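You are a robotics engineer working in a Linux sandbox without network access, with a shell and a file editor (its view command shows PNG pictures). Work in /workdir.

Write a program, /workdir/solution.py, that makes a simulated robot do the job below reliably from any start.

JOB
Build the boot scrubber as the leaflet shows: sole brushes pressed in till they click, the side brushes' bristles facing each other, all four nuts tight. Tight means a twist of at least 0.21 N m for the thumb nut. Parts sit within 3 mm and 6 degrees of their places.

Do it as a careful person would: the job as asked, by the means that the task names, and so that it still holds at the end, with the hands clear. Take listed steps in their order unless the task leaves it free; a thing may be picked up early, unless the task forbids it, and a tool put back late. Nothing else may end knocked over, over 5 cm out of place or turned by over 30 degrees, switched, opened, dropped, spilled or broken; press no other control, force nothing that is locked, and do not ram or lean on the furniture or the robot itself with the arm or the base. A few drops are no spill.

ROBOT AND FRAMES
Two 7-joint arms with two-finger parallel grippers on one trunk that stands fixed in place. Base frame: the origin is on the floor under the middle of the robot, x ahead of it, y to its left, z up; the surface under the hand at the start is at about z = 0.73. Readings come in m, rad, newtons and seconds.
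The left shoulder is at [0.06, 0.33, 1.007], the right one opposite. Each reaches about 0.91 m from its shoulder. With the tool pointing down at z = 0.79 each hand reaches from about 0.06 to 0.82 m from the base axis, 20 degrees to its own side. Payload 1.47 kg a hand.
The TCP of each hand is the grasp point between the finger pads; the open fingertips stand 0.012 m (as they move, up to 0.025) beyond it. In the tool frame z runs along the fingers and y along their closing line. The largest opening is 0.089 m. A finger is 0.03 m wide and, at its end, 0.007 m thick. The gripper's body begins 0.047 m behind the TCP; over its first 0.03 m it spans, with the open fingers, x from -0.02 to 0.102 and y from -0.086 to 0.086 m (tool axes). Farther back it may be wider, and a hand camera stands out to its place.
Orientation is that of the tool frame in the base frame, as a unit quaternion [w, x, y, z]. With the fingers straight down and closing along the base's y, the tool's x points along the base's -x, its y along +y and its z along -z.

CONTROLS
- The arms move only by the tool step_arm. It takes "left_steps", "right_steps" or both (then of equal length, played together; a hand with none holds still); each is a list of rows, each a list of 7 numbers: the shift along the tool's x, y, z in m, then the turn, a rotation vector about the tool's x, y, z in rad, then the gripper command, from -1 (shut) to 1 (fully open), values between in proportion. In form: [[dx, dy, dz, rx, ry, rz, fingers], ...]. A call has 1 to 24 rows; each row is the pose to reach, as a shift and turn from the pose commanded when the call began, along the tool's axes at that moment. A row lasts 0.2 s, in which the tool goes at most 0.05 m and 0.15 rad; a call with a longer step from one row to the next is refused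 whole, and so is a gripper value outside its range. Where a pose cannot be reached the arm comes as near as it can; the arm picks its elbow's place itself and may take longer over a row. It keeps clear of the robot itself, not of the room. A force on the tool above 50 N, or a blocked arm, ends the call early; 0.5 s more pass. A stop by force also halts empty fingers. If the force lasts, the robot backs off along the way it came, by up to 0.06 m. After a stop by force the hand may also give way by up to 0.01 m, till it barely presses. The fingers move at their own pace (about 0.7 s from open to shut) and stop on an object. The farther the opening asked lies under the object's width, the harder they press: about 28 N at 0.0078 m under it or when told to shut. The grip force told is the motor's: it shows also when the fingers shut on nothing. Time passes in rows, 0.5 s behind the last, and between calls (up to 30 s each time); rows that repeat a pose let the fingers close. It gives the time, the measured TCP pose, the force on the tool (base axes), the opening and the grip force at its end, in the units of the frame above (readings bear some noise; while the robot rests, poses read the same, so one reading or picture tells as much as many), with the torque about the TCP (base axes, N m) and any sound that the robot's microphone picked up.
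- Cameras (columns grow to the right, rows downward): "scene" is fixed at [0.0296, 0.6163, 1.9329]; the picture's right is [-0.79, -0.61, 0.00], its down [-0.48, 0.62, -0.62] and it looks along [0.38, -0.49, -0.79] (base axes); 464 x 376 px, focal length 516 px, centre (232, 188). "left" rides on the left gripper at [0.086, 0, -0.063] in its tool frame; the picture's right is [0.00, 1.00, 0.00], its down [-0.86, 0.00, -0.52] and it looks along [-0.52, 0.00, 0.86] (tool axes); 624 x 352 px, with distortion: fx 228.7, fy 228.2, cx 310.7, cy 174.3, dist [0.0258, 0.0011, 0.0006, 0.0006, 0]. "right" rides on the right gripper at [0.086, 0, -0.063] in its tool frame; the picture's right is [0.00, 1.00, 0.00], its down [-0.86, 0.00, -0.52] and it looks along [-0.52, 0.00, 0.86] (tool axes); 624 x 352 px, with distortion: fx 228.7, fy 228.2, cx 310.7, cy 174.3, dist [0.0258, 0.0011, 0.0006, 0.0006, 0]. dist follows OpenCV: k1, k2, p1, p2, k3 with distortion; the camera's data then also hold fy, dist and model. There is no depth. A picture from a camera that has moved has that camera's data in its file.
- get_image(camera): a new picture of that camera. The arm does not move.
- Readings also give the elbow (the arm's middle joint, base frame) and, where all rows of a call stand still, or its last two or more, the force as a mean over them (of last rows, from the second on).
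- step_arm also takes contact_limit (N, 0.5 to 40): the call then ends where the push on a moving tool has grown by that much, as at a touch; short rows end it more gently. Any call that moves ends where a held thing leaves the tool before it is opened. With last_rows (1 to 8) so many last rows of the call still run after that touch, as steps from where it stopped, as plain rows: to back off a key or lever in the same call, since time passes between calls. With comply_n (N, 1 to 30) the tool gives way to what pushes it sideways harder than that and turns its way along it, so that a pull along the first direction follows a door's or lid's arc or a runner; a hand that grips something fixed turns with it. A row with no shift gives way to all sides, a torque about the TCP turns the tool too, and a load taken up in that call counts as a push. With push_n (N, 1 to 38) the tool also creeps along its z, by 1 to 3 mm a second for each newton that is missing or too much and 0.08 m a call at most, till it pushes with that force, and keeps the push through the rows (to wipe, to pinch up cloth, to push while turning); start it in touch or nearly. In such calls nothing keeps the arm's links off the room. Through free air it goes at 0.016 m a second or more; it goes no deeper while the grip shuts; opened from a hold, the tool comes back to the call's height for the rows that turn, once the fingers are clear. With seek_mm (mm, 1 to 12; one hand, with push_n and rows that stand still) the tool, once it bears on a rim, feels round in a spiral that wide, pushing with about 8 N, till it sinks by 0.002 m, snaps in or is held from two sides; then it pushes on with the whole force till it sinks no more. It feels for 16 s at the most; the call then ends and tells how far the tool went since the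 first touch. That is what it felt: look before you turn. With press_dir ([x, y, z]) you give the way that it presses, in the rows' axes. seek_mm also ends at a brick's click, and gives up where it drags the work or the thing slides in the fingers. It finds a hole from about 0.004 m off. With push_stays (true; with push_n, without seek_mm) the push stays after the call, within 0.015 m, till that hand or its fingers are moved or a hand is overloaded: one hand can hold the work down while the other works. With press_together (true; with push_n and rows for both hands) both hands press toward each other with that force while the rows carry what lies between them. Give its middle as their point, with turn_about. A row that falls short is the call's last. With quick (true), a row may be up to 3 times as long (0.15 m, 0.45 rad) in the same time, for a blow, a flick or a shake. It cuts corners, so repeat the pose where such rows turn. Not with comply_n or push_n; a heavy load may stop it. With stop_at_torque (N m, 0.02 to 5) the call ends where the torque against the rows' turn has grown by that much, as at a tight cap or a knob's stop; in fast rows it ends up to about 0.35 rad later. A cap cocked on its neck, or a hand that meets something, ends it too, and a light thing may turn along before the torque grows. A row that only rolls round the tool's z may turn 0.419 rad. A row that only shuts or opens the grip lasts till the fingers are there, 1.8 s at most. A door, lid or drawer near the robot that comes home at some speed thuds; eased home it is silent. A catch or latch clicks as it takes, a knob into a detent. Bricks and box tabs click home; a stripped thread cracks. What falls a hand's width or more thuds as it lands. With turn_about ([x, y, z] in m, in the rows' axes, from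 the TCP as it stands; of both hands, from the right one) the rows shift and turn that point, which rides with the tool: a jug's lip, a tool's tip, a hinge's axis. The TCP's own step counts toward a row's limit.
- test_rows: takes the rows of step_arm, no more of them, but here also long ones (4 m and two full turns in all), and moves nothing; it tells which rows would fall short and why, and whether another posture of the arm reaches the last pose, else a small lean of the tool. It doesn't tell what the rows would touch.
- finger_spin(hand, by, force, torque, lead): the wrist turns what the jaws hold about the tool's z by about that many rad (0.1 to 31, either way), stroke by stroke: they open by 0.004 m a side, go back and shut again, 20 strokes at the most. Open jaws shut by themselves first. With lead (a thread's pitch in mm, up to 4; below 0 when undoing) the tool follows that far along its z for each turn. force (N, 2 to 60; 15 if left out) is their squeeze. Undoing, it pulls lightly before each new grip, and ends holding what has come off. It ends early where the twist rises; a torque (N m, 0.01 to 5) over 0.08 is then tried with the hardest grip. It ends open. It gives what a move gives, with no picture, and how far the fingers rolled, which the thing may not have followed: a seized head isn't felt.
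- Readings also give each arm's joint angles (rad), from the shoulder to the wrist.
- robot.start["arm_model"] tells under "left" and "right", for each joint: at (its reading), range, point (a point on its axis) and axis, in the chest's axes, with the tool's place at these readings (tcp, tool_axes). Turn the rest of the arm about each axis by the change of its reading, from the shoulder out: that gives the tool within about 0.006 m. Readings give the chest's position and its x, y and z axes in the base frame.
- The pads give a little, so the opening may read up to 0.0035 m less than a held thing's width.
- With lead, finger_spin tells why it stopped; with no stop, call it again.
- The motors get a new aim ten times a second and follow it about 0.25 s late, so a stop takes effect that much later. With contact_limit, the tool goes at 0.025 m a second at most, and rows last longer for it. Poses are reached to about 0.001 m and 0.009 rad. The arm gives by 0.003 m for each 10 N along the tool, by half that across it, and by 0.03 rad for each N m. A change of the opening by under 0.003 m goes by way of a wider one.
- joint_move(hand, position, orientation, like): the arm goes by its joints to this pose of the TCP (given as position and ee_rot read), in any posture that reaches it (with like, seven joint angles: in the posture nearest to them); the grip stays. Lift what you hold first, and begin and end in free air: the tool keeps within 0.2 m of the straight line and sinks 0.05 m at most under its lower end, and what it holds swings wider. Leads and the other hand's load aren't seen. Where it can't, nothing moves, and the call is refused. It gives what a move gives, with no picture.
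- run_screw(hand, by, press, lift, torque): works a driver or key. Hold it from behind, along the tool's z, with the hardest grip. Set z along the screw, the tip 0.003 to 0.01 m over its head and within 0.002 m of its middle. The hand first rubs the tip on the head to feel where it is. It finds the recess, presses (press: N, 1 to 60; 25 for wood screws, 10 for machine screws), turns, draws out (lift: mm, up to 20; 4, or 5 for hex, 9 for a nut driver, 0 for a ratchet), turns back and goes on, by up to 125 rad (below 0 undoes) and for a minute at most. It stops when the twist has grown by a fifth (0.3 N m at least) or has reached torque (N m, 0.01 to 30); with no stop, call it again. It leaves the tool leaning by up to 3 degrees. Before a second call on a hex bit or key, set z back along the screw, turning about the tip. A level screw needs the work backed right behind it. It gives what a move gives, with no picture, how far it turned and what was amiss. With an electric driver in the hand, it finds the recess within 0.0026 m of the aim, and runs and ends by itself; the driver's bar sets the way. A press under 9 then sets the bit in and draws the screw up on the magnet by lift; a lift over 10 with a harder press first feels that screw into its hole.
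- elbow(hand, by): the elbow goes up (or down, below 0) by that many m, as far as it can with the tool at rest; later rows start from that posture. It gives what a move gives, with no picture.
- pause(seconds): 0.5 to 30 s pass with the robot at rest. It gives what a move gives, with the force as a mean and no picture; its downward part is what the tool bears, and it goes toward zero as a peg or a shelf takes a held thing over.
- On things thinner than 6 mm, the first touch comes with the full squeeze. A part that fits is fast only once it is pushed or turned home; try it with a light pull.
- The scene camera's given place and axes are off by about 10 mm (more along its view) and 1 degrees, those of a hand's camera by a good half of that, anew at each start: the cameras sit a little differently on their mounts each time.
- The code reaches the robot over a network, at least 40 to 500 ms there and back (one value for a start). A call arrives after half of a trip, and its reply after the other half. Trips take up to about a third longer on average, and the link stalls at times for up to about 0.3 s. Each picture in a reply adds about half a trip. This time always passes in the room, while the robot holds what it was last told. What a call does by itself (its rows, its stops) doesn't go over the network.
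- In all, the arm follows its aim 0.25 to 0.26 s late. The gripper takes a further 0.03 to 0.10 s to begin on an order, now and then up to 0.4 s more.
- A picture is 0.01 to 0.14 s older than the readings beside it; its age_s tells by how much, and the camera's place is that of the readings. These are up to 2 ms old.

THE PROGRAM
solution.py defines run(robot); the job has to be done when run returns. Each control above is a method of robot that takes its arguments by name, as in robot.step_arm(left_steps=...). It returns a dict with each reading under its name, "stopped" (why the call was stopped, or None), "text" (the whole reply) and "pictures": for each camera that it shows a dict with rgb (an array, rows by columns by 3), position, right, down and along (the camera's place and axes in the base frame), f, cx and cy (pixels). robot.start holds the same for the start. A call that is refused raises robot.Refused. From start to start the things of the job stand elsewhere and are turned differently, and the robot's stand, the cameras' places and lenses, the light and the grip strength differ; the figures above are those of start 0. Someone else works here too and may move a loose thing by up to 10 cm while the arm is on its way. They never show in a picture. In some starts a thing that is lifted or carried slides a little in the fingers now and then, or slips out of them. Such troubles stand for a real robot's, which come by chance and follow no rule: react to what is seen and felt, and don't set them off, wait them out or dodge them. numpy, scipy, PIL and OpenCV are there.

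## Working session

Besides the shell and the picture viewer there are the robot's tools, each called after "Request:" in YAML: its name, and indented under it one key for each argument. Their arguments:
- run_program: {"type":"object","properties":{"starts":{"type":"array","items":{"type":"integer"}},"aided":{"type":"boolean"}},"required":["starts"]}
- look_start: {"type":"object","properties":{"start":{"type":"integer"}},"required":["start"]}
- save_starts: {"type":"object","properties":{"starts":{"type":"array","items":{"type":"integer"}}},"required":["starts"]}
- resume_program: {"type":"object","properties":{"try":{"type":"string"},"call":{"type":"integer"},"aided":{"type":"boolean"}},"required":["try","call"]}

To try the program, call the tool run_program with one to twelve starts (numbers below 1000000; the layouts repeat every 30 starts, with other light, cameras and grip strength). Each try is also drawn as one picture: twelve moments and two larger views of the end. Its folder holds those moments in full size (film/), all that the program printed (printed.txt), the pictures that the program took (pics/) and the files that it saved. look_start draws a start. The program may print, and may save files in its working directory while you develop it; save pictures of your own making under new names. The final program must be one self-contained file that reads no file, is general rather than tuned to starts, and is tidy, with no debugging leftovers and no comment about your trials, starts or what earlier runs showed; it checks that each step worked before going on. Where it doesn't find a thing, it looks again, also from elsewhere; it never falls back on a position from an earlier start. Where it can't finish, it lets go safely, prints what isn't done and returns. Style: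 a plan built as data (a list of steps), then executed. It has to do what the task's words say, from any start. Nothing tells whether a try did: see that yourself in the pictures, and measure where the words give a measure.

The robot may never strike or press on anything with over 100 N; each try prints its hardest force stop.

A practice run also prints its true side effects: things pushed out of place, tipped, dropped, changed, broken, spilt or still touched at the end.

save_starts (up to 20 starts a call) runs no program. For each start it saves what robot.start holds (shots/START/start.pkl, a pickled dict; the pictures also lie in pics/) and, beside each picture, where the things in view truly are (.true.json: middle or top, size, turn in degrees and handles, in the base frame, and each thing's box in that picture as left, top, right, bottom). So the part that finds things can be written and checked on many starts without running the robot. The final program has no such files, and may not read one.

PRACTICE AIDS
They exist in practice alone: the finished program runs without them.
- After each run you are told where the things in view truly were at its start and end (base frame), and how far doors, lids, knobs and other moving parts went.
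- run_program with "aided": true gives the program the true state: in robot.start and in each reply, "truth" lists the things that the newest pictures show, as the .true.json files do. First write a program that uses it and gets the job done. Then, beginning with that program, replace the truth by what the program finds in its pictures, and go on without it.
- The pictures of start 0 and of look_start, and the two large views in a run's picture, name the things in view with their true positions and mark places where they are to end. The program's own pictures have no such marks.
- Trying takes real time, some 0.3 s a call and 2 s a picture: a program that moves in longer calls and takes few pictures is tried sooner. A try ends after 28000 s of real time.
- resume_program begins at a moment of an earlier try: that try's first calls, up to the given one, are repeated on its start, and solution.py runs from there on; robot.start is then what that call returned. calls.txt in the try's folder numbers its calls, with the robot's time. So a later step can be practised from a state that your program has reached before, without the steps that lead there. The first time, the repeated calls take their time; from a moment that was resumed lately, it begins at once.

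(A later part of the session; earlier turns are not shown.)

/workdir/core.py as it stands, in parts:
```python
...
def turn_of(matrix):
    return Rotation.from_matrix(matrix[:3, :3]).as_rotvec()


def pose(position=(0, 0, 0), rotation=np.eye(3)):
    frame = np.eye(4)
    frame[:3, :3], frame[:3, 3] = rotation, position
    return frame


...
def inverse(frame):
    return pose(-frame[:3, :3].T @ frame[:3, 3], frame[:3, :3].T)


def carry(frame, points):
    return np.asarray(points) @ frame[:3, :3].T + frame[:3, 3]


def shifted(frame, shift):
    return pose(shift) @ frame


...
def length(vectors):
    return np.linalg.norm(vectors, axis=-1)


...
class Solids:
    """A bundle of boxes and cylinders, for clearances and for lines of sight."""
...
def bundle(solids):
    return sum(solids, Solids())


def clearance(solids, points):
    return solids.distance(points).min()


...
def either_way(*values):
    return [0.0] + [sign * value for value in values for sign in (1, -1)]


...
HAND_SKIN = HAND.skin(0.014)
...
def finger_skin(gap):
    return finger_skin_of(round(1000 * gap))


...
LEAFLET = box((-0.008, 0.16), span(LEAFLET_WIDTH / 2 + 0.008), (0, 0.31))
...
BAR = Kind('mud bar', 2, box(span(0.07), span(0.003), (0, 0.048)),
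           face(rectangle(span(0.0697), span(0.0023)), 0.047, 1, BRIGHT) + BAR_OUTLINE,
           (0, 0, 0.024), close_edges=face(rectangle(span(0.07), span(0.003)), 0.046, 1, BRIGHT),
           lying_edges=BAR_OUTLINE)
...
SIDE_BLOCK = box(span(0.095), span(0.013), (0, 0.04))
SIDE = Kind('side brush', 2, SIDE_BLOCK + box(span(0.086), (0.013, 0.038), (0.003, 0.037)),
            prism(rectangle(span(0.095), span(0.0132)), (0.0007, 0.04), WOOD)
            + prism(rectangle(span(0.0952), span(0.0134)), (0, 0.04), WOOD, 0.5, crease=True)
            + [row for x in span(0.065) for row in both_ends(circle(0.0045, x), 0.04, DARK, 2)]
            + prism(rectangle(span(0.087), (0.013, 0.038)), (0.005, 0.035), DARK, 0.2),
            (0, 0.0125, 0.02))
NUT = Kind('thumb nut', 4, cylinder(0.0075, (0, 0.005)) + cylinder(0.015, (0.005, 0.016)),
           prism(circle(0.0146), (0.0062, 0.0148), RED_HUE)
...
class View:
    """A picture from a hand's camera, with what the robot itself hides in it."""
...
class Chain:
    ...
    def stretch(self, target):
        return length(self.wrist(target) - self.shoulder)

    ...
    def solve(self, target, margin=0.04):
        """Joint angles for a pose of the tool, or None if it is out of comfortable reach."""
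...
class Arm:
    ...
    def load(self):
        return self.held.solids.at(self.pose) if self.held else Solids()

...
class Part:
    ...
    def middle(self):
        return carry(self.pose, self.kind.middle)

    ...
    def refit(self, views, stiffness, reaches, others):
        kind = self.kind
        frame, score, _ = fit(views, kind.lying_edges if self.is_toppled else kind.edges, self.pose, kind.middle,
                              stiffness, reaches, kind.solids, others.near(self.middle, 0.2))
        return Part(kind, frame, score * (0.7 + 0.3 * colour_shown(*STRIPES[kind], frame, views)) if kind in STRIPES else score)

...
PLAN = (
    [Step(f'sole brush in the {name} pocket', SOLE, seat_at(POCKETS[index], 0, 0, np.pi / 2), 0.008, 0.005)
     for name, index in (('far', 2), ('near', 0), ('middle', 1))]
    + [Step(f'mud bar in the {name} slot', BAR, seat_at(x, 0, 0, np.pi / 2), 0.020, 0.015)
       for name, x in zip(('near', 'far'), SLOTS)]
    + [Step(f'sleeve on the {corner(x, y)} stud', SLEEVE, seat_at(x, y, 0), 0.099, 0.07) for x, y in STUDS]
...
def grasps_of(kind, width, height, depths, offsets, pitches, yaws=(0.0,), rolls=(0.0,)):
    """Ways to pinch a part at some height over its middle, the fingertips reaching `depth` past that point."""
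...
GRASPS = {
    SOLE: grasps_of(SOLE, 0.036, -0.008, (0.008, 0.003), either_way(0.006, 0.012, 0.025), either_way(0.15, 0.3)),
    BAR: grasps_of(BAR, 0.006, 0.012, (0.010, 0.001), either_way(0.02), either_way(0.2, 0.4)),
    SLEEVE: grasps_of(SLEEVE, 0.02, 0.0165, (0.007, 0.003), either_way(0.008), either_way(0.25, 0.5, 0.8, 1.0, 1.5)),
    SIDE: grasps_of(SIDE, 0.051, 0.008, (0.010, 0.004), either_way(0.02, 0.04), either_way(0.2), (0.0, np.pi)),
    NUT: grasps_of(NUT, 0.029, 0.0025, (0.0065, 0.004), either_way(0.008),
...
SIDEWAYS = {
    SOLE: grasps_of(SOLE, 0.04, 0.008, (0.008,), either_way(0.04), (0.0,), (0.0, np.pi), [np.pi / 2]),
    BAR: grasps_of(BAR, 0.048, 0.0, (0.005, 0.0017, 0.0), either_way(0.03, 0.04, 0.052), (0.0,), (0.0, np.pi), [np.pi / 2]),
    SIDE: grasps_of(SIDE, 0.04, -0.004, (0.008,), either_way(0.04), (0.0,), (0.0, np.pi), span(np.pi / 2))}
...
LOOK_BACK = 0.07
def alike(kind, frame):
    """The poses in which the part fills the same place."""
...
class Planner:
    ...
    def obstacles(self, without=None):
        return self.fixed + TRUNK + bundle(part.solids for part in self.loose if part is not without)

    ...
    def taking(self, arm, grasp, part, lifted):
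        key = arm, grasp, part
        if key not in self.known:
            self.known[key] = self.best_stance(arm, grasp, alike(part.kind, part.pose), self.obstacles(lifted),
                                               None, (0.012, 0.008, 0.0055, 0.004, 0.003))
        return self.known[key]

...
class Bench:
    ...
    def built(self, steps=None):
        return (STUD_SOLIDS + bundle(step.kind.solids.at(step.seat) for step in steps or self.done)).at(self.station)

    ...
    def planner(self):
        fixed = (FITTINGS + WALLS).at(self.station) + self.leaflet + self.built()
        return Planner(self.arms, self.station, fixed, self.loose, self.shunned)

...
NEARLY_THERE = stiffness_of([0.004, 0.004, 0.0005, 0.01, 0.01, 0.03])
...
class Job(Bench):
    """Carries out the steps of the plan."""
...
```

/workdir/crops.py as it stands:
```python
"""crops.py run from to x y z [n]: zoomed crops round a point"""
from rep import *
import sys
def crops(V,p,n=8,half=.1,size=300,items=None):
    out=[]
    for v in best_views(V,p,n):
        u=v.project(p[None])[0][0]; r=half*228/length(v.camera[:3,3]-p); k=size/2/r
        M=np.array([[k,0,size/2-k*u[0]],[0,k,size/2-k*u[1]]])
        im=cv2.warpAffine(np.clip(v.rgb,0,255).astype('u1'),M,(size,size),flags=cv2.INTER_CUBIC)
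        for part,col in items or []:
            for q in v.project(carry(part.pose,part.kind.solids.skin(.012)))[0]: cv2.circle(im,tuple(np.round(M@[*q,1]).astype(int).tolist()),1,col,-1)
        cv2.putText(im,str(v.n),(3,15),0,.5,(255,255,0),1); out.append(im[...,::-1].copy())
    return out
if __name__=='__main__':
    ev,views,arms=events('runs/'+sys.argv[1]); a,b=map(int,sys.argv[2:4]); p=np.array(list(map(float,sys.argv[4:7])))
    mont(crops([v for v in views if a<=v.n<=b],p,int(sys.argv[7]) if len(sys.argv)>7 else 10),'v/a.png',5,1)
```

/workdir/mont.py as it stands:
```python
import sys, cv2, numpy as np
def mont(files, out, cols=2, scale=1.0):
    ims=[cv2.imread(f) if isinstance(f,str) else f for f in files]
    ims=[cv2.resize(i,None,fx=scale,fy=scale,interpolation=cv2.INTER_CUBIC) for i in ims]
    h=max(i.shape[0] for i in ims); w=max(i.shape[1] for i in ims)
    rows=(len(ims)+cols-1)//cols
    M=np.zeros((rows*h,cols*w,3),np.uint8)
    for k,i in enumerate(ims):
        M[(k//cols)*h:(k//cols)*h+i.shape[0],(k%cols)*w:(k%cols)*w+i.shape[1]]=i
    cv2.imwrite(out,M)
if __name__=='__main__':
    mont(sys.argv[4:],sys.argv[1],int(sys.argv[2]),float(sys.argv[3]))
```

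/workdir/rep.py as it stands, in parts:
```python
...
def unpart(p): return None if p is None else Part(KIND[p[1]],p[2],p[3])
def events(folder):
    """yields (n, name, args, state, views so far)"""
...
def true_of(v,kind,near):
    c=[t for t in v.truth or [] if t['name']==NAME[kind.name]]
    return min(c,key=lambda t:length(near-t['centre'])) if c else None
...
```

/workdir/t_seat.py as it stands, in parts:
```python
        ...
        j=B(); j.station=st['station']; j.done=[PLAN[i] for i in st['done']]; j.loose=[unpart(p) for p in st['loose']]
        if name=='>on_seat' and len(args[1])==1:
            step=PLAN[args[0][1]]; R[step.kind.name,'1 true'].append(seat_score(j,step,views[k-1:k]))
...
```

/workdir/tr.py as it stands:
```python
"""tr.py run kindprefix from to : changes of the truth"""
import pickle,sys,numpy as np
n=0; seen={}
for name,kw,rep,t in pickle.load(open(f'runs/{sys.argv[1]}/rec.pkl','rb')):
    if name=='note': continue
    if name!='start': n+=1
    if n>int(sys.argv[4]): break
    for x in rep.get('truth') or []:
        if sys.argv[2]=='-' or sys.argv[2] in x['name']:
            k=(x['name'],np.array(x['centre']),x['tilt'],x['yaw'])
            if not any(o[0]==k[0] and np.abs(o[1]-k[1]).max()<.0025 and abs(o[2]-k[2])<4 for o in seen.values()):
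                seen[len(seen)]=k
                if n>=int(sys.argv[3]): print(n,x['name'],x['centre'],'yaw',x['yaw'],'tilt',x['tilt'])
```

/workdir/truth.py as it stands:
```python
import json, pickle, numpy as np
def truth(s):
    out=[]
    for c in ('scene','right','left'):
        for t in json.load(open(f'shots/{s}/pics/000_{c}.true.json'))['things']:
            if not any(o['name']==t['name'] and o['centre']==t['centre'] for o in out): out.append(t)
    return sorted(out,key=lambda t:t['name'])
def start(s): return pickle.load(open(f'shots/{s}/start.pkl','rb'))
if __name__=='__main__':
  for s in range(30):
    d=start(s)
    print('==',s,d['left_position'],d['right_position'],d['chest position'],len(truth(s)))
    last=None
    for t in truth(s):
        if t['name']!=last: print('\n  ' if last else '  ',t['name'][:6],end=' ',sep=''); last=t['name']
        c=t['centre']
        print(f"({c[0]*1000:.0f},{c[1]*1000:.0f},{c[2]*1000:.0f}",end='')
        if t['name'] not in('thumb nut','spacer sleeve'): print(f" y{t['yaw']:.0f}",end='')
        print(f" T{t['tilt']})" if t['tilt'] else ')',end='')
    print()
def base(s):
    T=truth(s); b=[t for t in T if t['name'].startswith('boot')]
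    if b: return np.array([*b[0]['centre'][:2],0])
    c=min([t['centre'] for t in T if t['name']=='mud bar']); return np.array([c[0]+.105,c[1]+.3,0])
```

```bash
cd /workdir; for s in 71 100 104 107 112 114 123 125 139 146 150 158; do echo "== $s"; python tr.py 019_start$s mud 60 2000 | awk '{printf "%s %s%s%s y%s t%s | ", $1,$4,$5,$6,$8,$10} END{print ""}' | sed 's/0\.//g; s/\.0 / /g'; done
```

```text
== 71
116 [361,-354,792] y-89 t1 | 117 [372,-204,791] y-89 t0 | 118 [345,-061,808] y-90 t1 | 123 [345,-061,803] y-90 t0 | 124 [345,-062,796] y-90 t0 | 125 [345,-062,788] y-90 t7 | 171 [344,-062,818] y-89 t9 | 172 [345,-055,812] y-90 t0 | 173 [345,-055,808] y-90 t0 | 176 [345,-054,804] y-90 t0 | 177 [345,-055,786] y-90 t0 | 178 [345,-055,776] y-90 t0 | 189 [43,-354,792] y-90 t0 | 190 [497,-345,794] y-90 t0 | 191 [491,-345,795] y-90 t15 | 192 [496,-342,756] y-100 t90 | 568 [496,-337,756] y-102 t90 | 636 [493,-338,759] y-97 t88 | 637 [493,-336,756] y-97 t90 | 772 [492,-334,759] y-95 t90 | 773 [492,-333,755] y-95 t90 | 977 [489,-319,754] y-95 t90 | 978 [492,-321,754] y-92 t90 | 
== 100
204 [429,-256,792] y-90 t0 | 205 [456,-163,792] y-90 t0 | 206 [478,-071,828] y-82 t0 | 207 [404,-007,828] y12 t0 | 208 [345,044,808] y90 t0 | 213 [345,043,802] y90 t0 | 214 [345,044,795] y90 t0 | 215 [345,045,776] y90 t0 | 226 [356,-257,794] y-89 t4 | 227 [385,-242,794] y-89 t4 | 228 [378,-243,796] y-88 t18 | 229 [4,-243,752] y-91 t71 | 
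== 104
110 [361,-354,792] y-90 t1 | 111 [376,-186,805] y-90 t0 | 112 [345,-054,808] y-90 t0 | 117 [346,-054,803] y-90 t0 | 118 [346,-054,795] y-90 t0 | 119 [345,-055,776] y-90 t0 | 133 [43,-355,78] y-90 t2 | 134 [512,-343,806] y-90 t3 | 135 [512,-341,817] y-90 t2 | 136 [537,-238,806] y-59 t2 | 138 [566,-117,844] y-8 t1 | 139 [592,024,823] y85 t1 | 140 [505,084,794] y179 t1 | 141 [46,094,794] y180 t1 | 144 [46,093,766] y180 t1 | 185 [46,094,778] y180 t0 | 186 [573,002,807] y104 t0 | 187 [586,-047,808] y90 t1 | 192 [583,-047,803] y90 t0 | 193 [584,-047,796] y90 t0 | 197 [585,-055,776] y90 t0 | 
== 107
110 [411,-304,793] y-89 t0 | 111 [427,-137,806] y-89 t0 | 112 [415,-091,815] y-90 t0 | 113 [409,-092,816] y-89 t14 | 114 [422,-1,771] y-88 t43 | 157 [48,-304,792] y-90 t0 | 158 [483,-212,792] y-90 t0 | 159 [488,-12,828] y-82 t1 | 160 [475,-033,828] y12 t0 | 161 [395,004,809] y90 t0 | 166 [395,004,803] y90 t0 | 167 [395,004,796] y90 t0 | 168 [396,003,792] y90 t4 | 171 [395,002,789] y89 t6 | 174 [395,004,786] y90 t9 | 184 [421,-1,866] y-89 t42 | 185 [575,-202,815] y-90 t24 | 186 [628,-059,807] y-90 t1 | 187 [635,-005,808] y-90 t0 | 191 [635,-004,803] y-90 t0 | 192 [634,-004,786] y-90 t0 | 193 [634,-004,776] y-90 t0 | 672 [396,-006,785] y90 t8 | 
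== 112
137 [409,-205,792] y-90 t0 | 138 [442,-123,779] y-90 t0 | 139 [435,-123,78] y-90 t14 | 140 [443,-123,763] y-90 t32 | 141 [453,-123,753] y-90 t69 | 177 [479,-205,766] y-90 t5 | 178 [483,-206,803] y-90 t7 | 179 [422,-038,794] y-90 t3 | 180 [394,094,807] y-90 t3 | 184 [395,094,802] y-90 t3 | 185 [396,095,791] y-90 t3 | 186 [395,096,778] y-90 t2 | 
== 114
114 [41,-305,792] y-90 t1 | 115 [423,-143,806] y-90 t1 | 116 [394,-019,808] y-90 t0 | 121 [395,-019,804] y-90 t0 | 122 [395,-018,796] y-90 t0 | 126 [395,-016,792] y-89 t4 | 129 [4,-013,792] y-86 t6 | 132 [4,-011,788] y-86 t11 | 175 [401,-011,822] y-86 t11 | 176 [407,-006,837] y-151 t7 | 177 [402,-004,831] y122 t2 | 178 [395,-005,809] y90 t0 | 183 [395,-004,804] y90 t0 | 184 [395,-004,786] y90 t0 | 185 [394,-004,78] y90 t0 | 186 [395,-005,776] y90 t0 | 199 [481,-305,793] y-91 t0 | 200 [612,-225,824] y-91 t0 | 201 [606,-225,826] y-90 t14 | 202 [604,-24,745] y-102 t90 | 387 [603,-24,759] y-101 t90 | 388 [535,-226,77] y-101 t90 | 389 [506,-1,814] y-75 t78 | 390 [457,0,845] y-10 t49 | 391 [453,013,927] y1 t45 | 403 [453,014,856] y0 t45 | 404 [483,006,825] y-46 t37 | 405 [527,01,827] y-127 t24 | 406 [58,001,828] y153 t10 | 407 [625,-001,808] y90 t0 | 408 [634,-001,808] y90 t0 | 413 [636,-001,803] y90 t0 | 414 [635,-001,794] y90 t1 | 415 [635,002,786] y90 t9 | 
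== 123
114 [458,-256,792] y-90 t1 | 115 [476,-094,829] y-90 t1 | 116 [457,-012,806] y-90 t0 | 117 [451,-013,809] y-90 t14 | 118 [456,-004,789] y-89 t34 | 159 [455,-003,809] y-88 t35 | 160 [446,046,809] y-90 t1 | 164 [445,045,804] y-90 t1 | 165 [445,046,787] y-90 t1 | 166 [445,045,776] y-90 t0 | 177 [529,-255,793] y-90 t0 | 178 [607,-154,818] y-31 t0 | 179 [669,-045,824] y51 t0 | 180 [686,047,809] y90 t0 | 185 [684,045,804] y90 t0 | 186 [684,046,789] y90 t0 | 187 [685,046,779] y90 t0 | 188 [685,046,776] y90 t0 | 
== 125
112 [358,-404,793] y-90 t1 | 113 [375,-237,805] y-90 t1 | 114 [344,-104,808] y-90 t1 | 119 [345,-104,802] y-90 t1 | 120 [347,-103,796] y-90 t0 | 121 [345,-105,776] y-90 t0 | 132 [429,-406,816] y-91 t0 | 133 [564,-309,788] y-90 t0 | 134 [58,-155,807] y-90 t1 | 135 [573,-157,809] y-90 t14 | 136 [569,-157,776] y-90 t0 | 176 [569,-158,808] y-90 t0 | 177 [565,-136,827] y-21 t0 | 178 [578,-117,806] y70 t0 | 179 [585,-106,808] y90 t0 | 184 [584,-104,803] y90 t1 | 185 [584,-105,786] y90 t1 | 186 [585,-105,777] y90 t1 | 
== 139
116 [411,-407,793] y-90 t0 | 117 [424,-252,793] y-90 t0 | 118 [395,-104,808] y-90 t0 | 123 [396,-103,803] y-90 t0 | 124 [395,-104,795] y-90 t0 | 125 [395,-104,776] y-90 t0 | 136 [48,-405,794] y-90 t0 | 137 [607,-274,817] y-90 t0 | 138 [614,-252,818] y-90 t0 | 139 [607,-253,819] y-90 t14 | 140 [607,-254,773] y-94 t14 | 183 [607,-217,823] y-94 t13 | 184 [614,-179,807] y-94 t13 | 185 [624,-148,827] y-13 t8 | 186 [634,-11,808] y75 t1 | 187 [635,-104,81] y90 t0 | 192 [634,-105,803] y90 t0 | 193 [634,-105,787] y90 t1 | 194 [635,-105,776] y90 t0 | 
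== 146
118 [41,-356,794] y-90 t0 | 119 [435,-232,787] y-90 t0 | 120 [442,-232,788] y-90 t15 | 121 [435,-233,769] y-90 t31 | 122 [424,-232,757] y-89 t90 | 161 [481,-354,793] y-90 t0 | 162 [483,-26,792] y-90 t0 | 163 [487,-164,828] y-84 t0 | 164 [468,-088,828] y9 t0 | 165 [394,-056,808] y90 t0 | 170 [395,-056,803] y90 t1 | 171 [395,-056,796] y90 t1 | 172 [395,-054,777] y90 t0 | 201 [425,-231,774] y-89 t90 | 202 [491,-149,868] y-44 t68 | 203 [531,-011,9] y1 t45 | 204 [532,-01,934] y1 t45 | 212 [532,-013,931] y0 t45 | 216 [533,-012,825] y0 t45 | 217 [586,-042,829] y-49 t21 | 218 [634,-057,809] y-90 t0 | 223 [635,-055,804] y-90 t0 | 224 [636,-055,79] y-90 t1 | 225 [636,-055,78] y-90 t1 | 226 [635,-055,776] y-90 t0 | 
== 150
142 [459,-305,792] y-89 t0 | 143 [475,-143,805] y-89 t0 | 144 [448,-026,807] y-90 t0 | 145 [455,-027,808] y-90 t15 | 146 [459,-027,776] y-90 t0 | 186 [53,-304,792] y-90 t0 | 187 [466,-231,792] y4 t0 | 188 [406,-158,794] y90 t0 | 189 [407,-078,778] y90 t0 | 190 [444,-006,811] y90 t0 | 192 [444,-006,808] y90 t0 | 195 [445,-007,804] y90 t0 | 196 [445,-007,796] y90 t0 | 197 [445,-005,791] y90 t0 | 200 [47,-026,771] y-89 t43 | 200 [445,-005,776] y90 t0 | 
== 158
115 [46,-455,792] y-90 t0 | 116 [43,-401,778] y-90 t0 | 117 [437,-401,779] y-90 t14 | 118 [429,-401,763] y-90 t31 | 119 [415,-401,745] y-90 t90 | 158 [53,-453,793] y-90 t0 | 159 [535,-366,793] y-90 t0 | 160 [54,-277,829] y-82 t0 | 161 [506,-199,827] y12 t0 | 162 [444,-148,808] y90 t0 | 167 [446,-149,803] y90 t0 | 168 [445,-148,796] y90 t0 | 170 [448,-148,796] y88 t1 | 172 [445,-145,79] y90 t6 | 175 [445,-144,787] y90 t9 | 
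```

```bash
cd /workdir; export OMP_NUM_THREADS=1 OPENBLAS_NUM_THREADS=1; cat > t_take.py <<'E'
"""errors of the believed pose at each take: survey estimate, close look"""
from rep import *
import sys,glob
for f in sorted(glob.glob(f'runs/{sys.argv[1]}*/rec.pkl')):
    ev,views,arms=events(f[:-8]); out=[]
    for i,(n,name,args,st,k) in enumerate(ev):
        if name=='>take': mv=args[0]; k0=k
        if name=='<take' and any(a['held'] for a in st['arms']):
            part=unpart(mv[2]); a=[a for a in st['arms'] if a['held']][0]; h=unpart(a['held']); b=Part(h.kind,a['pose']@h.pose)
            t=true_of(views[k0],h.kind,b.middle)
            if t is None: continue
            e0=(part.middle-t['centre'])@b.pose[:3,:3]*1e3; e1=(b.middle-t['centre'])@b.pose[:3,:3]*1e3
            if np.abs(e1).max()>2.2: out.append('%d %s %s->%s t%d'%(n,h.kind.name[:3],e0.round().astype(int),e1.round().astype(int),t['tilt']))
    print(f[5:-8],' | '.join(out))
E
sleep 20; python t_take.py 019
```

```text
019_start100 162 mud [0 0 0]->[7 1 0] t0
019_start104 132 mud [0 0 0]->[6 1 0] t0 | 184 mud [0 0 0]->[8 0 0] t0
019_start107 156 mud [0 0 0]->[9 0 0] t0
019_start112 136 mud [0 0 0]->[10  0  0] t0
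019_start114 113 mud [0 0 0]->[14  0  0] t0 | 386 mud [-1  0 -1]->[-3  2  0] t90
019_start123 113 mud [0 0 0]->[6 0 0] t0
019_start125 131 mud [0 0 0]->[6 0 0] t0
019_start139 135 mud [0 0 0]->[ 6 -1  0] t0 | 264 sle [0 0 0]->[ 0 -2  1] t0
019_start146 200 mud [1 2 0]->[3 4 0] t90
019_start150 141 mud [0 0 0]->[7 0 0] t0
019_start158 157 mud [0 0 0]->[7 1 0] t0
019_start71 115 mud [0 0 0]->[7 0 0] t0 | 188 mud [0 0 0]->[6 0 0] t0
```

```bash
cd /workdir; export OMP_NUM_THREADS=1 OPENBLAS_NUM_THREADS=1; cat /tmp/mk.log; ls cases | grep 019 | wc -l; cat > mklooks.py <<'E'
"""stores close looks (take) and seat checks (on_seat), with truth"""
from rep import *
import sys,glob,os
def pack(v): return dict(arm=v.arm.name,jpg=cv2.imencode('.png',v.raw)[1],mount=v.arm.mount,bias=v.arm.bias,gain=v.arm.gain,blockers=(v.blockers.frames,v.blockers.halves,v.blockers.rounds),stated=v.stated,focal=v.focal,centre=v.centre,lens=v.lens,n=v.n,truth=v.truth,read=v.read,gap=v.gap)
os.makedirs('looks',exist_ok=True)
for f in sorted(x for g in sys.argv[1:] for x in glob.glob(f'runs/{g}*/rec.pkl')):
    ev,views,arms=events(f[:-8]); out=[]
    for i,(n,name,args,st,k) in enumerate(ev):
        if name=='>take' and k<len(views) and views[k].n<n+14: out.append(('take',n,args[0],st,pack(views[k])))
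        if name=='>on_seat' and len(args[1])==1: out.append(('seat',n,args[0][1],st,pack(views[k-1])))
        if name=='>regard' and k<len(views): out.append(('regard',n,args[0],st,pack(views[k])))
    pickle.dump(out,open('looks/'+f[5:-8].replace('start','')+'.pkl','wb'))
E
python mklooks.py 013 014 015 019; du -sh looks
cat > lk.py <<'E'
from rep import *
import glob,types
def unpack(p):
    v=View.__new__(View); v.arm=types.SimpleNamespace(mount=p['mount'],bias=p['bias'],gain=p['gain'],name=p['arm']); v.raw=cv2.imdecode(p['jpg'],1).astype('f4'); v.blockers=Solids(*p['blockers'])
    v.stated,v.focal,v.centre,v.lens,v.n,v.truth,v.read,v.gap=p['stated'],p['focal'],p['centre'],p['lens'],p['n'],p['truth'],p['read'],p['gap']; return v
def looks(what,pat='*'):
    for f in sorted(glob.glob(f'looks/{pat}.pkl')):
        for w,n,arg,st,p in pickle.load(open(f,'rb')):
            if w==what: yield f[6:-4],n,arg,st,p
def bench(st):
    b=Job.__new__(Job); b.arms=[]; b.station=st['station']; b.leaflet=Solids(st['leaflet'],LEAFLET.halves,[False]); b.done=[PLAN[i] for i in st['done']]
    b.loose=[unpart(p) for p in st['loose']]; b.astray=[unpart(p) for p in st.get('astray',[])]; return b
E
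cat > t_bt.py <<'E'
from lk import *
for run,n,mv,st,p in looks('take'):
    part=unpart(mv[2]); kind=part.kind
    if kind is not BAR or part.is_toppled: continue
    v=unpack(p); b=bench(st); others=b.built()+bundle(q.solids for q in b.loose if length(q.middle-part.middle)>1e-6)
    t=true_of(v,kind,part.middle); o=[]
    for sh in either_way(.008,.016):
        f=Part(kind,mv[3]@pose(sh*X)).refit([v],NEARLY_THERE,(0.004, 0.003, 0.002, 0.0015),others)
        o.append('%.2f:%+.0f'%(f.score,(f.middle-t['centre'])@f.pose[:3,0]*1e3))
    print(run,n,' '.join(o))
E
python t_bt.py | column -c 160
```

```text
94
315M	looksbash: column: command not found
Exception ignored on flushing sys.stdout:
BrokenPipeError: [Errno 32] Broken pipe
```

```bash
cd /workdir; export OMP_NUM_THREADS=1 OPENBLAS_NUM_THREADS=1; python t_bt.py | sed 's/0\././g' | grep 019 | paste - - ; cat pv.py
```

```text
019_100 155 .47:-1 .52:+7 .49:-8 .47:+20 .46:-16	019_100 197 .59:-1 .61:+5 .55:-8 .57:+19 .56:-16
019_100 218 .57:-0 .55:+7 .53:-7 .49:+22 .52:-17	019_104 101 .45:-1 .48:+6 .42:-7 .41:+26 .48:-11
019_104 125 .52:-1 .58:+6 .51:-8 .55:+17 .44:-16	019_104 178 .67:-0 .73:+8 .60:-8 .70:+17 .61:-16
019_107 101 .59:-1 .58:+7 .50:-8 .59:+17 .49:-16	019_107 150 .54:-1 .60:+9 .50:-7 .56:+18 .51:-11
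019_107 176 .71:+1 .71:+1 .68:-8 .65:+7 .64:-13	019_112 129 .61:-2 .65:+10 .58:-8 .60:+21 .57:-16
019_112 171 .50:+1 .51:+4 .39:-6 .43:+36 .36:-14	019_114 105 .44:-1 .50:+6 .49:-7 .55:+14 .45:-16
019_114 167 .73:+0 .71:+8 .67:-7 .65:+13 .65:-12	019_114 190 .51:-1 .50:+6 .48:-7 .52:+16 .46:-16
019_123 105 .47:-1 .53:+6 .42:-7 .39:+25 .43:-16	019_123 151 .77:-1 .73:+7 .61:-11 .67:+23 .61:-19
019_123 169 .54:+1 .47:+8 .54:-5 .38:+14 .47:-16	019_125 104 .66:-1 .57:+8 .58:-8 .67:+24 .57:-16
019_125 124 .58:-1 .64:+6 .60:-7 .56:+19 .55:-17	019_125 169 .75:-1 .73:+6 .63:-8 .67:+9 .62:-16
019_139 107 .54:-1 .51:+9 .46:-8 .41:+26 .46:-16	019_139 128 .49:-1 .58:+6 .45:-8 .53:+9 .44:-12
019_139 175 .76:+0 .73:+8 .69:-9 .70:+21 .67:-17	019_146 109 .55:-1 .57:+25 .42:-7 .58:+28 .48:-16
019_146 154 .67:-1 .67:+9 .60:-8 .62:+23 .63:-15	019_150 134 .44:-1 .51:+7 .45:-8 .49:+10 .41:-16
019_150 179 .52:-1 .56:+9 .49:-8 .55:+11 .47:-17	019_158 108 .51:-1 .52:+7 .46:-8 .49:+22 .43:-15
019_158 151 .49:-1 .55:+7 .44:-8 .51:+16 .47:-15	019_71 107 .70:-1 .76:+7 .72:-7 .74:+16 .69:-16
019_71 163 .49:+0 .49:+7 .42:-9 .46:+15 .47:-17	019_71 181 .62:-1 .66:+6 .61:-7 .66:+12 .56:-16
import sys,glob,cv2,pickle,functools
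from mont import mont
@functools.cache
def pics(s):
    n=0; out={}
    for name,kw,rep,t in pickle.load(open(f'runs/{s}/rec.pkl','rb')):
        if name not in('note','start'): n+=1
        if name=='get_image': out[n]=list(rep['pictures'].values())[0]['rgb']
    return out
if __name__=='__main__':
    ims=[]
    for a in sys.argv[3:]:
        s,ns=a.split(':'); F=pics(s.replace('_','_start'))
        for n in ns.split(','):
            k=min(k for k in F if k>=int(n)); im=cv2.imdecode(F[k],1)[...,::-1].copy(); cv2.putText(im,f'{s}:{k}',(5,20),0,.6,(0,255,255),2); ims.append(im)
    mont(ims,'v/a.png',int(sys.argv[1]),float(sys.argv[2]))
```

```bash
cd /workdir; python pv.py 3 0.8 019_114:105,117,133 019_107:150,162,175
```

```text
(no output)
```

View /workdir/v/a.png

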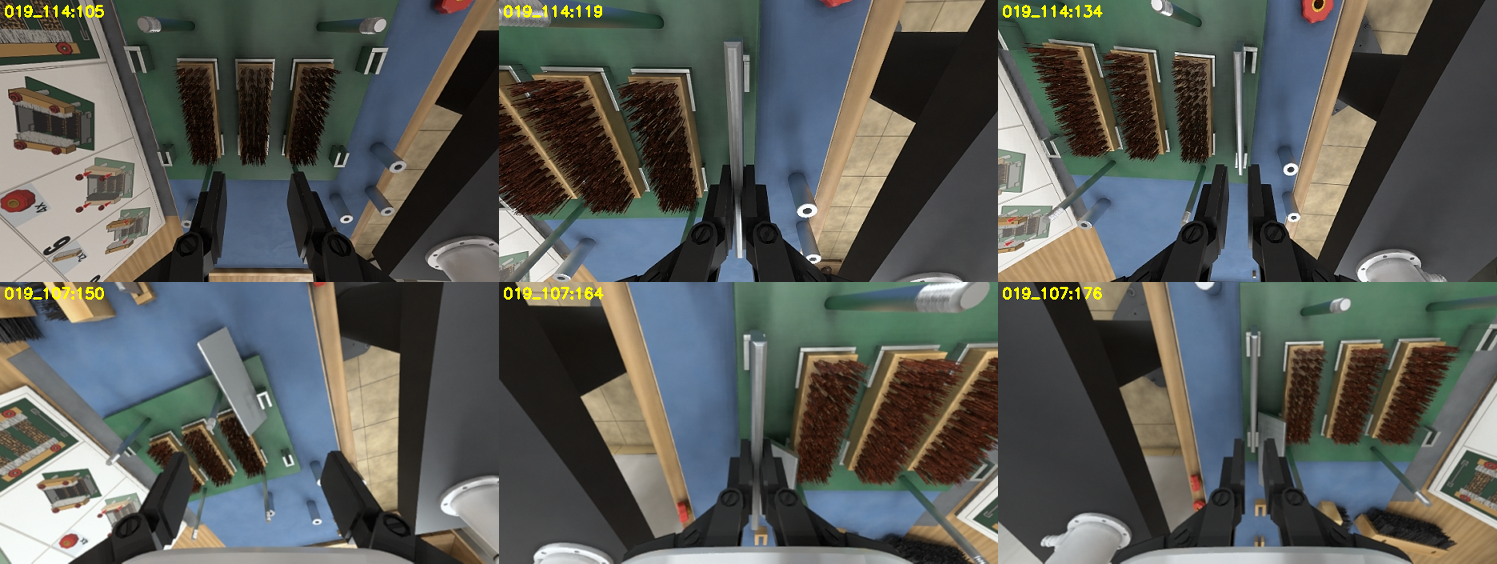

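```bash
cd /workdir; export OMP_NUM_THREADS=1 OPENBLAS_NUM_THREADS=1; cat > pl.py <<'E'
"""planner states from records"""
from rep import *
import sys,os
def states(run):
    f=f'states/{run}.pkl'
    if not os.path.exists(f):
        os.makedirs('states',exist_ok=True)
        log=pickle.load(open(f'runs/{run.replace("_","_start")}/rec.pkl','rb')); n=0; out=[]; truth=None
        for name,kw,rep,t in log:
            if name=='note': out.append((n,kw[0],kw[1],kw[2]))
            elif name!='start': n+=1
        s=dict(log[0][2]); s['pictures']={}; pickle.dump((s,out),open(f,'wb'))
    return pickle.load(open(f,'rb'))
def job_at(run,n,name='>take'):
    s,out=states(run)
    class R: start=s
    j=Job(R); e=[e for e in out if e[0]>=n and e[1]==name][0]; st=e[3]
    j.station=st['station']; j.leaflet=Solids(st['leaflet'],LEAFLET.halves,[False]); j.done=[PLAN[i] for i in st['done']]; j.loose=[unpart(p) for p in st['loose']]; j.astray=[unpart(p) for p in st['astray']]
    return j,e
def why(P,arm,tool,width,obst,away):
    st=[arm.chain.stretch(f) for f in (tool,shifted(tool,away))]; shut=carry(tool,finger_skin(width)); body=carry(tool,HAND_SKIN); op=carry(tool,finger_skin(width+.006))
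    return 'stretch %.3f %.3f floor %.1f body %.1f shut %.1f open %.1f away %.1f solve %s'%(*st,1e3*clearance(P.floors,np.r_[shut,body]),1e3*clearance(obst,body),1e3*clearance(obst,shut),1e3*clearance(obst,op),1e3*clearance(obst,body+away),[arm.chain.solve(f,.12) is not None for f in (tool,shifted(tool,away))])
E
cat > t.py <<'E'
from pl import *
for r in '71 100 104 107 112 114 123 125 139 146 150 158'.split(): states('019_'+r)
for run,n in (('019_150',470),('015_60',0)):
    j,e=job_at(run,n); P=j.planner(); print(e[0],len(j.done),(inverse(j.station)@j.leaflet.frames[0])[:3,3],turn_of(j.leaflet.frames[0]),j.arms[1].chain.shoulder)
    part=max((p for p in j.loose if p.kind is SIDE),key=lambda p:p.middle[0]); print(part.middle,part.pose[:3,:3].round(2).tolist(),part.score)
    arm=j.arms[1]; k=0
    for g in GRASPS[SIDE]:
        tool=part.pose@g.tool; t=P.taking(arm,g,part,part)
        if t or (arm.chain.stretch(tool)<.655 and k<8): k+=1; print(g.tool[:3,3].round(3),g.pitch,t and round(t[0],2),why(P,arm,tool,g.width,P.obstacles(part),-LOOK_BACK*tool[:3,2]))
E
python t.py
```

```text
486 10 [0.3323 0.0312 0.8324] [ 0.0142  0.4799 -0.058 ] [ 0.0603 -0.33    1.0069]
[ 0.7482 -0.3403  0.755 ] [[0.11, -0.98, 0.18], [0.99, 0.11, -0.02], [0.0, 0.18, 0.98]] 0.5672253
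40 0 [0.3327 0.0317 0.8324] [ 0.0142  0.4799 -0.0579] [ 0.06   -0.3299  1.0071]
[ 0.7479 -0.3399  0.7553] [[0.12, -0.98, 0.18], [0.99, 0.11, -0.02], [-0.0, 0.19, 0.98]] 0.5568520426750183
```

```bash
cd /workdir; export OMP_NUM_THREADS=1 OPENBLAS_NUM_THREADS=1; cat > t.py <<'E'
from pl import *
for run,n in (('019_150',470),):
    j,e=job_at(run,n); P=j.planner()
    part=max((p for p in j.loose if p.kind is SIDE),key=lambda p:p.middle[0])
    arm=j.arms[1]; k=0
    for g in sorted(GRASPS[SIDE],key=lambda g:arm.chain.stretch(part.pose@g.tool))[:5]:
        tool=part.pose@g.tool
        print(g.tool[:3,3].round(3),g.pitch,why(P,arm,tool,g.width,P.obstacles(part),-LOOK_BACK*tool[:3,2]))
    for roll in (0,-.1,-.18,-.3):
      for yaw in (0,np.pi):
        g=grasps_of(SIDE, 0.051, 0.008, (0.010,), (0,), (0,), (yaw,),(roll,))[0]; tool=part.pose@g.tool
        print(roll,yaw,tool[:3,2].round(2),why(P,arm,tool,g.width,P.obstacles(part),-LOOK_BACK*tool[:3,2]))
E
python t.py; cat fake.py; grep -l . runs/*_start0/printed.txt runs/*_start30/printed.txt runs/*_start60/printed.txt 2>/dev/null
```

```text
[-0.022  0.012  0.04 ] 0.2 stretch 0.659 0.677 floor 14.1 body 74.0 shut 60.6 open 60.6 away 72.8 solve [False, False]
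[-0.022  0.012  0.04 ] -0.2 stretch 0.659 0.677 floor 14.1 body 68.5 shut 60.6 open 60.6 away 72.8 solve [False, False]
[-0.002  0.012  0.04 ] 0.2 stretch 0.659 0.676 floor 14.1 body 68.9 shut 80.2 open 80.2 away 88.6 solve [False, False]
[-0.002  0.012  0.04 ] -0.2 stretch 0.659 0.676 floor 14.1 body 66.0 shut 80.2 open 80.2 away 92.1 solve [False, False]
[-0.042  0.012  0.04 ] 0.2 stretch 0.659 0.678 floor 13.6 body 59.7 shut 41.0 open 41.0 away 53.5 solve [False, False]
0 0 [-0.18  0.02 -0.98] stretch 0.663 0.681 floor 17.1 body 86.3 shut 79.7 open 79.8 away 103.1 solve [False, False]
0 3.141592653589793 [-0.18  0.02 -0.98] stretch 0.663 0.681 floor 17.1 body 46.2 shut 79.7 open 79.8 away 53.0 solve [False, False]
-0.1 0 [-0.08  0.01 -1.  ] stretch 0.635 0.647 floor 14.1 body 83.7 shut 79.7 open 79.7 away 107.4 solve [True, False]
-0.1 3.141592653589793 [-0.08  0.01 -1.  ] stretch 0.635 0.647 floor 14.1 body 48.0 shut 79.7 open 79.7 away 62.3 solve [True, False]
-0.18 0 [-0.  0. -1.] stretch 0.613 0.620 floor 11.6 body 81.5 shut 79.7 open 79.7 away 112.2 solve [True, True]
-0.18 3.141592653589793 [-0.  0. -1.] stretch 0.613 0.620 floor 11.6 body 50.8 shut 79.7 open 79.7 away 71.6 solve [True, True]
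-0.3 0 [ 0.11 -0.01 -0.99] stretch 0.582 0.579 floor 8.2 body 78.3 shut 79.7 open 79.7 away 121.1 solve [True, True]
-0.3 3.141592653589793 [ 0.11 -0.01 -0.99] stretch 0.582 0.579 floor 8.2 body 56.8 shut 79.7 open 79.7 away 86.3 solve [True, True]
"""kinematic stand-in for the robot: checks plans and routes offline"""
from off import *
import core
from truth import truth,base,start
from t_plan import parts_of
import sys
def loose_solve(chain,target,angles):
    angles=angles.copy()
    for _ in range(60):
        frame,points,axes=chain.forward(angles)
        error=np.r_[target[:3,3]-frame[:3,3],.3*turn_of(target[:3,:3]@frame[:3,:3].T)]
        if length(error)<2e-4: return angles,((angles>chain.limits[:,0])&(angles<chain.limits[:,1])).all()
        J=np.r_[np.cross(axes,frame[:3,3]-points).T,.3*axes.T]
        st=J.T@np.linalg.solve(J@J.T+1e-4*np.eye(6),error); angles+=st*min(1,.3/np.abs(st).max())
    return angles,False
class Fake:
    class Refused(Exception): pass
    def __init__(s,n):
        s.start=start(n); s.rep=dict(s.start,text='',stopped=None); s.notes=[]; s.track=[]; s.swings=0
    def put(s,name,T,angles):
        x,y,z,w=Rotation.from_matrix(T[:3,:3]).as_quat()
        s.rep.update({name+'_position':T[:3,3].copy(),name+'_ee_rot':[w,x,y,z],name+'_joint angles':angles})
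    def joint_move(s,hand,position,orientation,like):
        w,x,y,z=orientation; s.swings+=1; s.put(hand,pose(position,Rotation.from_quat([x,y,z,w]).as_matrix()),np.array(like)); return s.rep
    def pause(s,seconds): return s.rep
    def elbow(s,hand,by):
        arm=s.job.arms[hand=='right']; a=arm.angles.copy(); s.elbows=getattr(s,'elbows',0)+1
        while abs(a[2])>.01:
            b=a.copy(); b[2]-=np.clip(a[2],-.05,.05); b=arm.chain.approach(b,arm.pose,False)
            if b is None or arm.chain.room(b)<0 or abs(b-a).max()>.8: s.notes.append('elbow%.1f'%a[2]); break
            a=b
        s.put(hand,arm.pose,a); return s.rep
    def step_arm(s,left_steps=None,right_steps=None,**k):
        name='left' if left_steps else 'right'; rows=left_steps or right_steps; arm=s.job.arms[name=='right']; a=arm.angles
        for r in rows:
            T=arm.aim@pose(r[:3],turn(r[3:6])); a,ok=loose_solve(arm.chain,T,a)
            s.track.append(T)
            if not ok: s.notes.append('short:'+s.doing+str(a.round(1))); break
        s.put(name,T,a); gap=(rows[-1][6]+1)/2*OPEN
        s.rep[name+'_finger_gap']=max(gap,arm.move.grasp.width) if arm.move and gap<.001 else gap
        return s.rep
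Part.refit=lambda p,*a:Part(p.kind,p.pose,1.0)
core.bluntness=lambda *a:1.0
class FJ(Job):
    def look(s,arm): return None
    def regard(s,arm,*a): return None
    def follow_station(s,v): pass
    def take(s,m):
        s.robot.width=m.grasp.width; s.robot.doing=m.part.kind.name; s.out.append('%s%s%.1f%s'%(m.part.kind.name[:2],m.arm.name[0].upper(),m.cost,'' if m.is_final else '>')); return Job.take(s,m)
    def click_in(s,arm,step,goal): arm.line(arm.tool_for(goal,0)); return True
    slide_in=click_in
    def hand_over(s,g,m): s.robot.width=m.grasp.width; s.out.append('HAND'); return Job.hand_over(s,g,m)
    def ferry(s,arm,goal):
        k=s.robot.swings; s.robot.track=[]; Job.ferry(s,arm,goal); s.tracks.append([carry(T,arm.held.middle) for T in s.robot.track])
        if s.robot.swings>k: s.out.append('HIGH')
    def on_seat(s,*a): return 0
    def tighten(s,step,arm=None): s.rise(arm)
def layout(n,seed):
    rng=np.random.default_rng(seed); S=pose(base(n)); loose=[Part(p.kind,p.pose,1.) for p in parts_of(n)]
    if seed: loose=[Part(p.kind,twisted(p.pose,np.r_[rng.normal(0,.0007,2),0,0,0,rng.normal(0,.01)],p.middle),1.) for p in loose]
    from t_plan import LF
    K={13:(.769,.035,-84),14:(.756,-.006,-97),15:(.819,.015,-89),16:(.861,-.022,-90),19:(.821,-.105,-103),21:(.745,.044,-85),23:(.78,-.005,-90),25:(.92,.044,-92),28:(.82,-.072,-100)}
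    if n in LF: return S,loose,LEAFLET.at(S@leaflet_frame(*LF[n]))
    if n in K:
        yaw=np.radians(K[n][2]+90); return S,loose,LEAFLET.at(leaflet_frame(*(K[n][:2]-.092*np.array([np.cos(yaw),np.sin(yaw)])),yaw))
    while True:
        L=LEAFLET.at(S@leaflet_frame(rng.uniform(.186,.218),rng.uniform(-.07,.07),rng.uniform(-.15,.18)))
        if min(clearance(L,carry(p.pose,p.kind.skin)) for p in loose)>.02: return S,loose,L
def trial(n,seed,cls=FJ):
    r=Fake(n); j=cls(r); r.job=j; j.out=[]; j.tracks=[]; r.width=0; r.doing='tour'; t=time.time()
    j.station,j.loose,j.leaflet=layout(n,seed)
    for a in j.arms:
        j.circle(a,j.station[:3,3]); j.tour(a)
    try:
        for step in PLAN:
            for _ in range(4):
                if j.advance(step): j.done.append(step); break
            else: j.out.append('LOOP'); break
        j.leave()
    except Setback as e: j.out.append('FAIL(%s)'%e)
    j.summary='%d/%d %s %s sw%d el%d %.0fs'%(n,seed,' '.join(j.out).replace('> ','>'),set(r.notes) or '',r.swings,getattr(r,'elbows',0),time.time()-t)
    return j
if __name__=='__main__':
    for a in sys.argv[1:]:
        n,seed=map(int,(a+'/0').split('/')[:2]); print(trial(n,seed).summary,flush=True)
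runs/004_start0/printed.txt
runs/005_start0/printed.txt
runs/006_start0/printed.txt
runs/012_start0/printed.txt
runs/014_start0/printed.txt
runs/015_start60/printed.txt
```

```bash
cd /workdir; export OMP_NUM_THREADS=1 OPENBLAS_NUM_THREADS=1; python tr.py 019_start114 thumb 690 1100 | sed 's/thumb nut//' | paste - - -; python tr.py 019_start104 side 430 600 | sed 's/side brush//' | paste - - -;  cat > t.py <<'E'
from pl import *
j,e=job_at('019_158',223); P=j.planner()
part=[p for p in j.loose if p.kind is BAR][0]; print(part.middle,part.pose[:3,:3].round(2).tolist())
arm=j.arms[1]
for g in SIDEWAYS[BAR][14:42:3]:
    for fr in alike(BAR,part.pose):
        tool=fr@g.tool
        if tool[2,2]<0: print(g.tool[:3,3].round(3),why(P,arm,tool,g.width,P.obstacles(part),-LOOK_BACK*tool[:3,2]))
from crops import *
ims=[]
ev,views,arms=events('runs/019_start114'); ims+=crops([v for v in views if 800<=v.n<=1000],np.array([0.546, 0.001, 0.776]),5,half=.05)
ev,views,arms=events('runs/019_start104'); ims+=crops([v for v in views if 540<=v.n<=600],np.array([0.488, -0.138, 0.838]),5,half=.13)
mont(ims,'v/a.png',5,1)
E
python t.py
```

```text
695  [0.336, -0.203, 0.751] yaw 102.0 tilt 4	696  [0.335, -0.203, 0.762] yaw 102.0 tilt 4	697  [0.493, -0.155, 0.823] yaw 170.0 tilt 3
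698  [0.551, 0.006, 0.847] yaw -100.0 tilt 3	699  [0.564, 0.04, 0.855] yaw -81.0 tilt 3	700  [0.546, 0.002, 0.776] yaw 24.0 tilt 155
740  [0.332, -0.121, 0.762] yaw -118.0 tilt 1	741  [0.352, 0.063, 0.779] yaw -118.0 tilt 1	742  [0.38, 0.229, 0.763] yaw -89.0 tilt 1
743  [0.524, 0.127, 0.849] yaw -3.0 tilt 1	744  [0.58, 0.087, 0.873] yaw 31.0 tilt 1	749  [0.579, 0.088, 0.864] yaw 31.0 tilt 1
750  [0.58, 0.087, 0.852] yaw 30.0 tilt 0	766  [0.334, 0.046, 0.762] yaw -11.0 tilt 0	767  [0.333, 0.059, 0.75] yaw 12.0 tilt 0
806  [0.334, 0.059, 0.763] yaw 12.0 tilt 1	807  [0.436, 0.212, 0.763] yaw 42.0 tilt 1	808  [0.449, 0.087, 0.871] yaw 42.0 tilt 1
812  [0.451, 0.088, 0.866] yaw 42.0 tilt 1	813  [0.45, 0.088, 0.858] yaw 42.0 tilt 1	814  [0.45, 0.087, 0.852] yaw 42.0 tilt 0
825  [0.355, -0.48, 0.768] yaw 113.0 tilt 0	826  [0.469, -0.335, 0.776] yaw 124.0 tilt 0	827  [0.572, -0.187, 0.762] yaw 139.0 tilt 0
828  [0.58, -0.096, 0.87] yaw 142.0 tilt 0	832  [0.581, -0.095, 0.867] yaw 143.0 tilt 0	833  [0.58, -0.095, 0.859] yaw 143.0 tilt 0
834  [0.58, -0.097, 0.852] yaw 143.0 tilt 0		
439  [0.512, -0.313, 0.774] yaw -180.0 tilt 0	440  [0.503, -0.147, 0.883] yaw -92.0 tilt 0	441  [0.497, -0.119, 0.88] yaw -90.0 tilt 0
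442  [0.489, -0.124, 0.836] yaw -95.0 tilt 49	442  [0.568, -0.009, 0.818] yaw 144.0 tilt 7	443  [0.49, -0.126, 0.831] yaw -102.0 tilt 52
513  [0.488, -0.138, 0.838] yaw -97.0 tilt 47	513  [0.568, -0.01, 0.932] yaw 144.0 tilt 7	514  [0.546, -0.003, 0.928] yaw 53.0 tilt 4
515  [0.527, 0.008, 0.927] yaw -38.0 tilt 1	516  [0.507, 0.014, 0.925] yaw -90.0 tilt 1	517  [0.488, 0.022, 0.925] yaw -90.0 tilt 1
518  [0.467, 0.024, 0.925] yaw -90.0 tilt 1	521  [0.465, 0.025, 0.883] yaw -90.0 tilt 1	524  [0.464, 0.025, 0.878] yaw -90.0 tilt 1
525  [0.464, 0.025, 0.855] yaw -90.0 tilt 1	526  [0.464, 0.025, 0.845] yaw -90.0 tilt 1	527  [0.464, 0.025, 0.835] yaw -90.0 tilt 1
528  [0.464, 0.024, 0.817] yaw -90.0 tilt 1		
[ 0.4139 -0.4014  0.7454] [[-0.0, -0.11, 0.99], [1.0, -0.02, -0.0], [0.02, 0.99, 0.11]]
[ 0.03  -0.021  0.024] stretch 0.265 0.266 floor -2.6 body 61.5 shut 5.6 open 5.7 away 130.3 solve [True, True]
[-0.03  -0.021  0.024] stretch 0.251 0.252 floor -1.6 body 61.5 shut 0.2 open 1.0 away 113.2 solve [True, True]
[-0.052 -0.018  0.024] stretch 0.249 0.249 floor -4.5 body 48.3 shut 10.4 open 10.4 away 94.1 solve [True, True]
[ 0.03  -0.023  0.024] stretch 0.265 0.266 floor -0.9 body 63.2 shut 5.8 open 5.8 away 131.8 solve [True, True]
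[ 0.04  -0.021  0.024] stretch 0.268 0.269 floor -2.8 body 61.5 shut 15.6 open 15.6 away 126.1 solve [True, True]
[-0.04  -0.021  0.024] stretch 0.250 0.251 floor -1.4 body 61.7 shut 0.3 open 1.2 away 105.0 solve [True, True]
[-0.04  -0.023  0.024] stretch 0.250 0.251 floor 0.3 body 59.8 shut 2.0 open 1.6 away 101.8 solve [True, True]
[ 0.052 -0.021  0.024] stretch 0.272 0.273 floor -3.0 body 60.9 shut 27.6 open 27.5 away 121.9 solve [True, True]
[ 0.052 -0.023  0.024] stretch 0.272 0.274 floor -1.3 body 62.2 shut 27.7 open 27.6 away 123.5 solve [True, True]
[-0.052 -0.023  0.024] stretch 0.249 0.250 floor 0.5 body 63.6 shut 10.6 open 10.6 away 96.4 solve [True, True]
```

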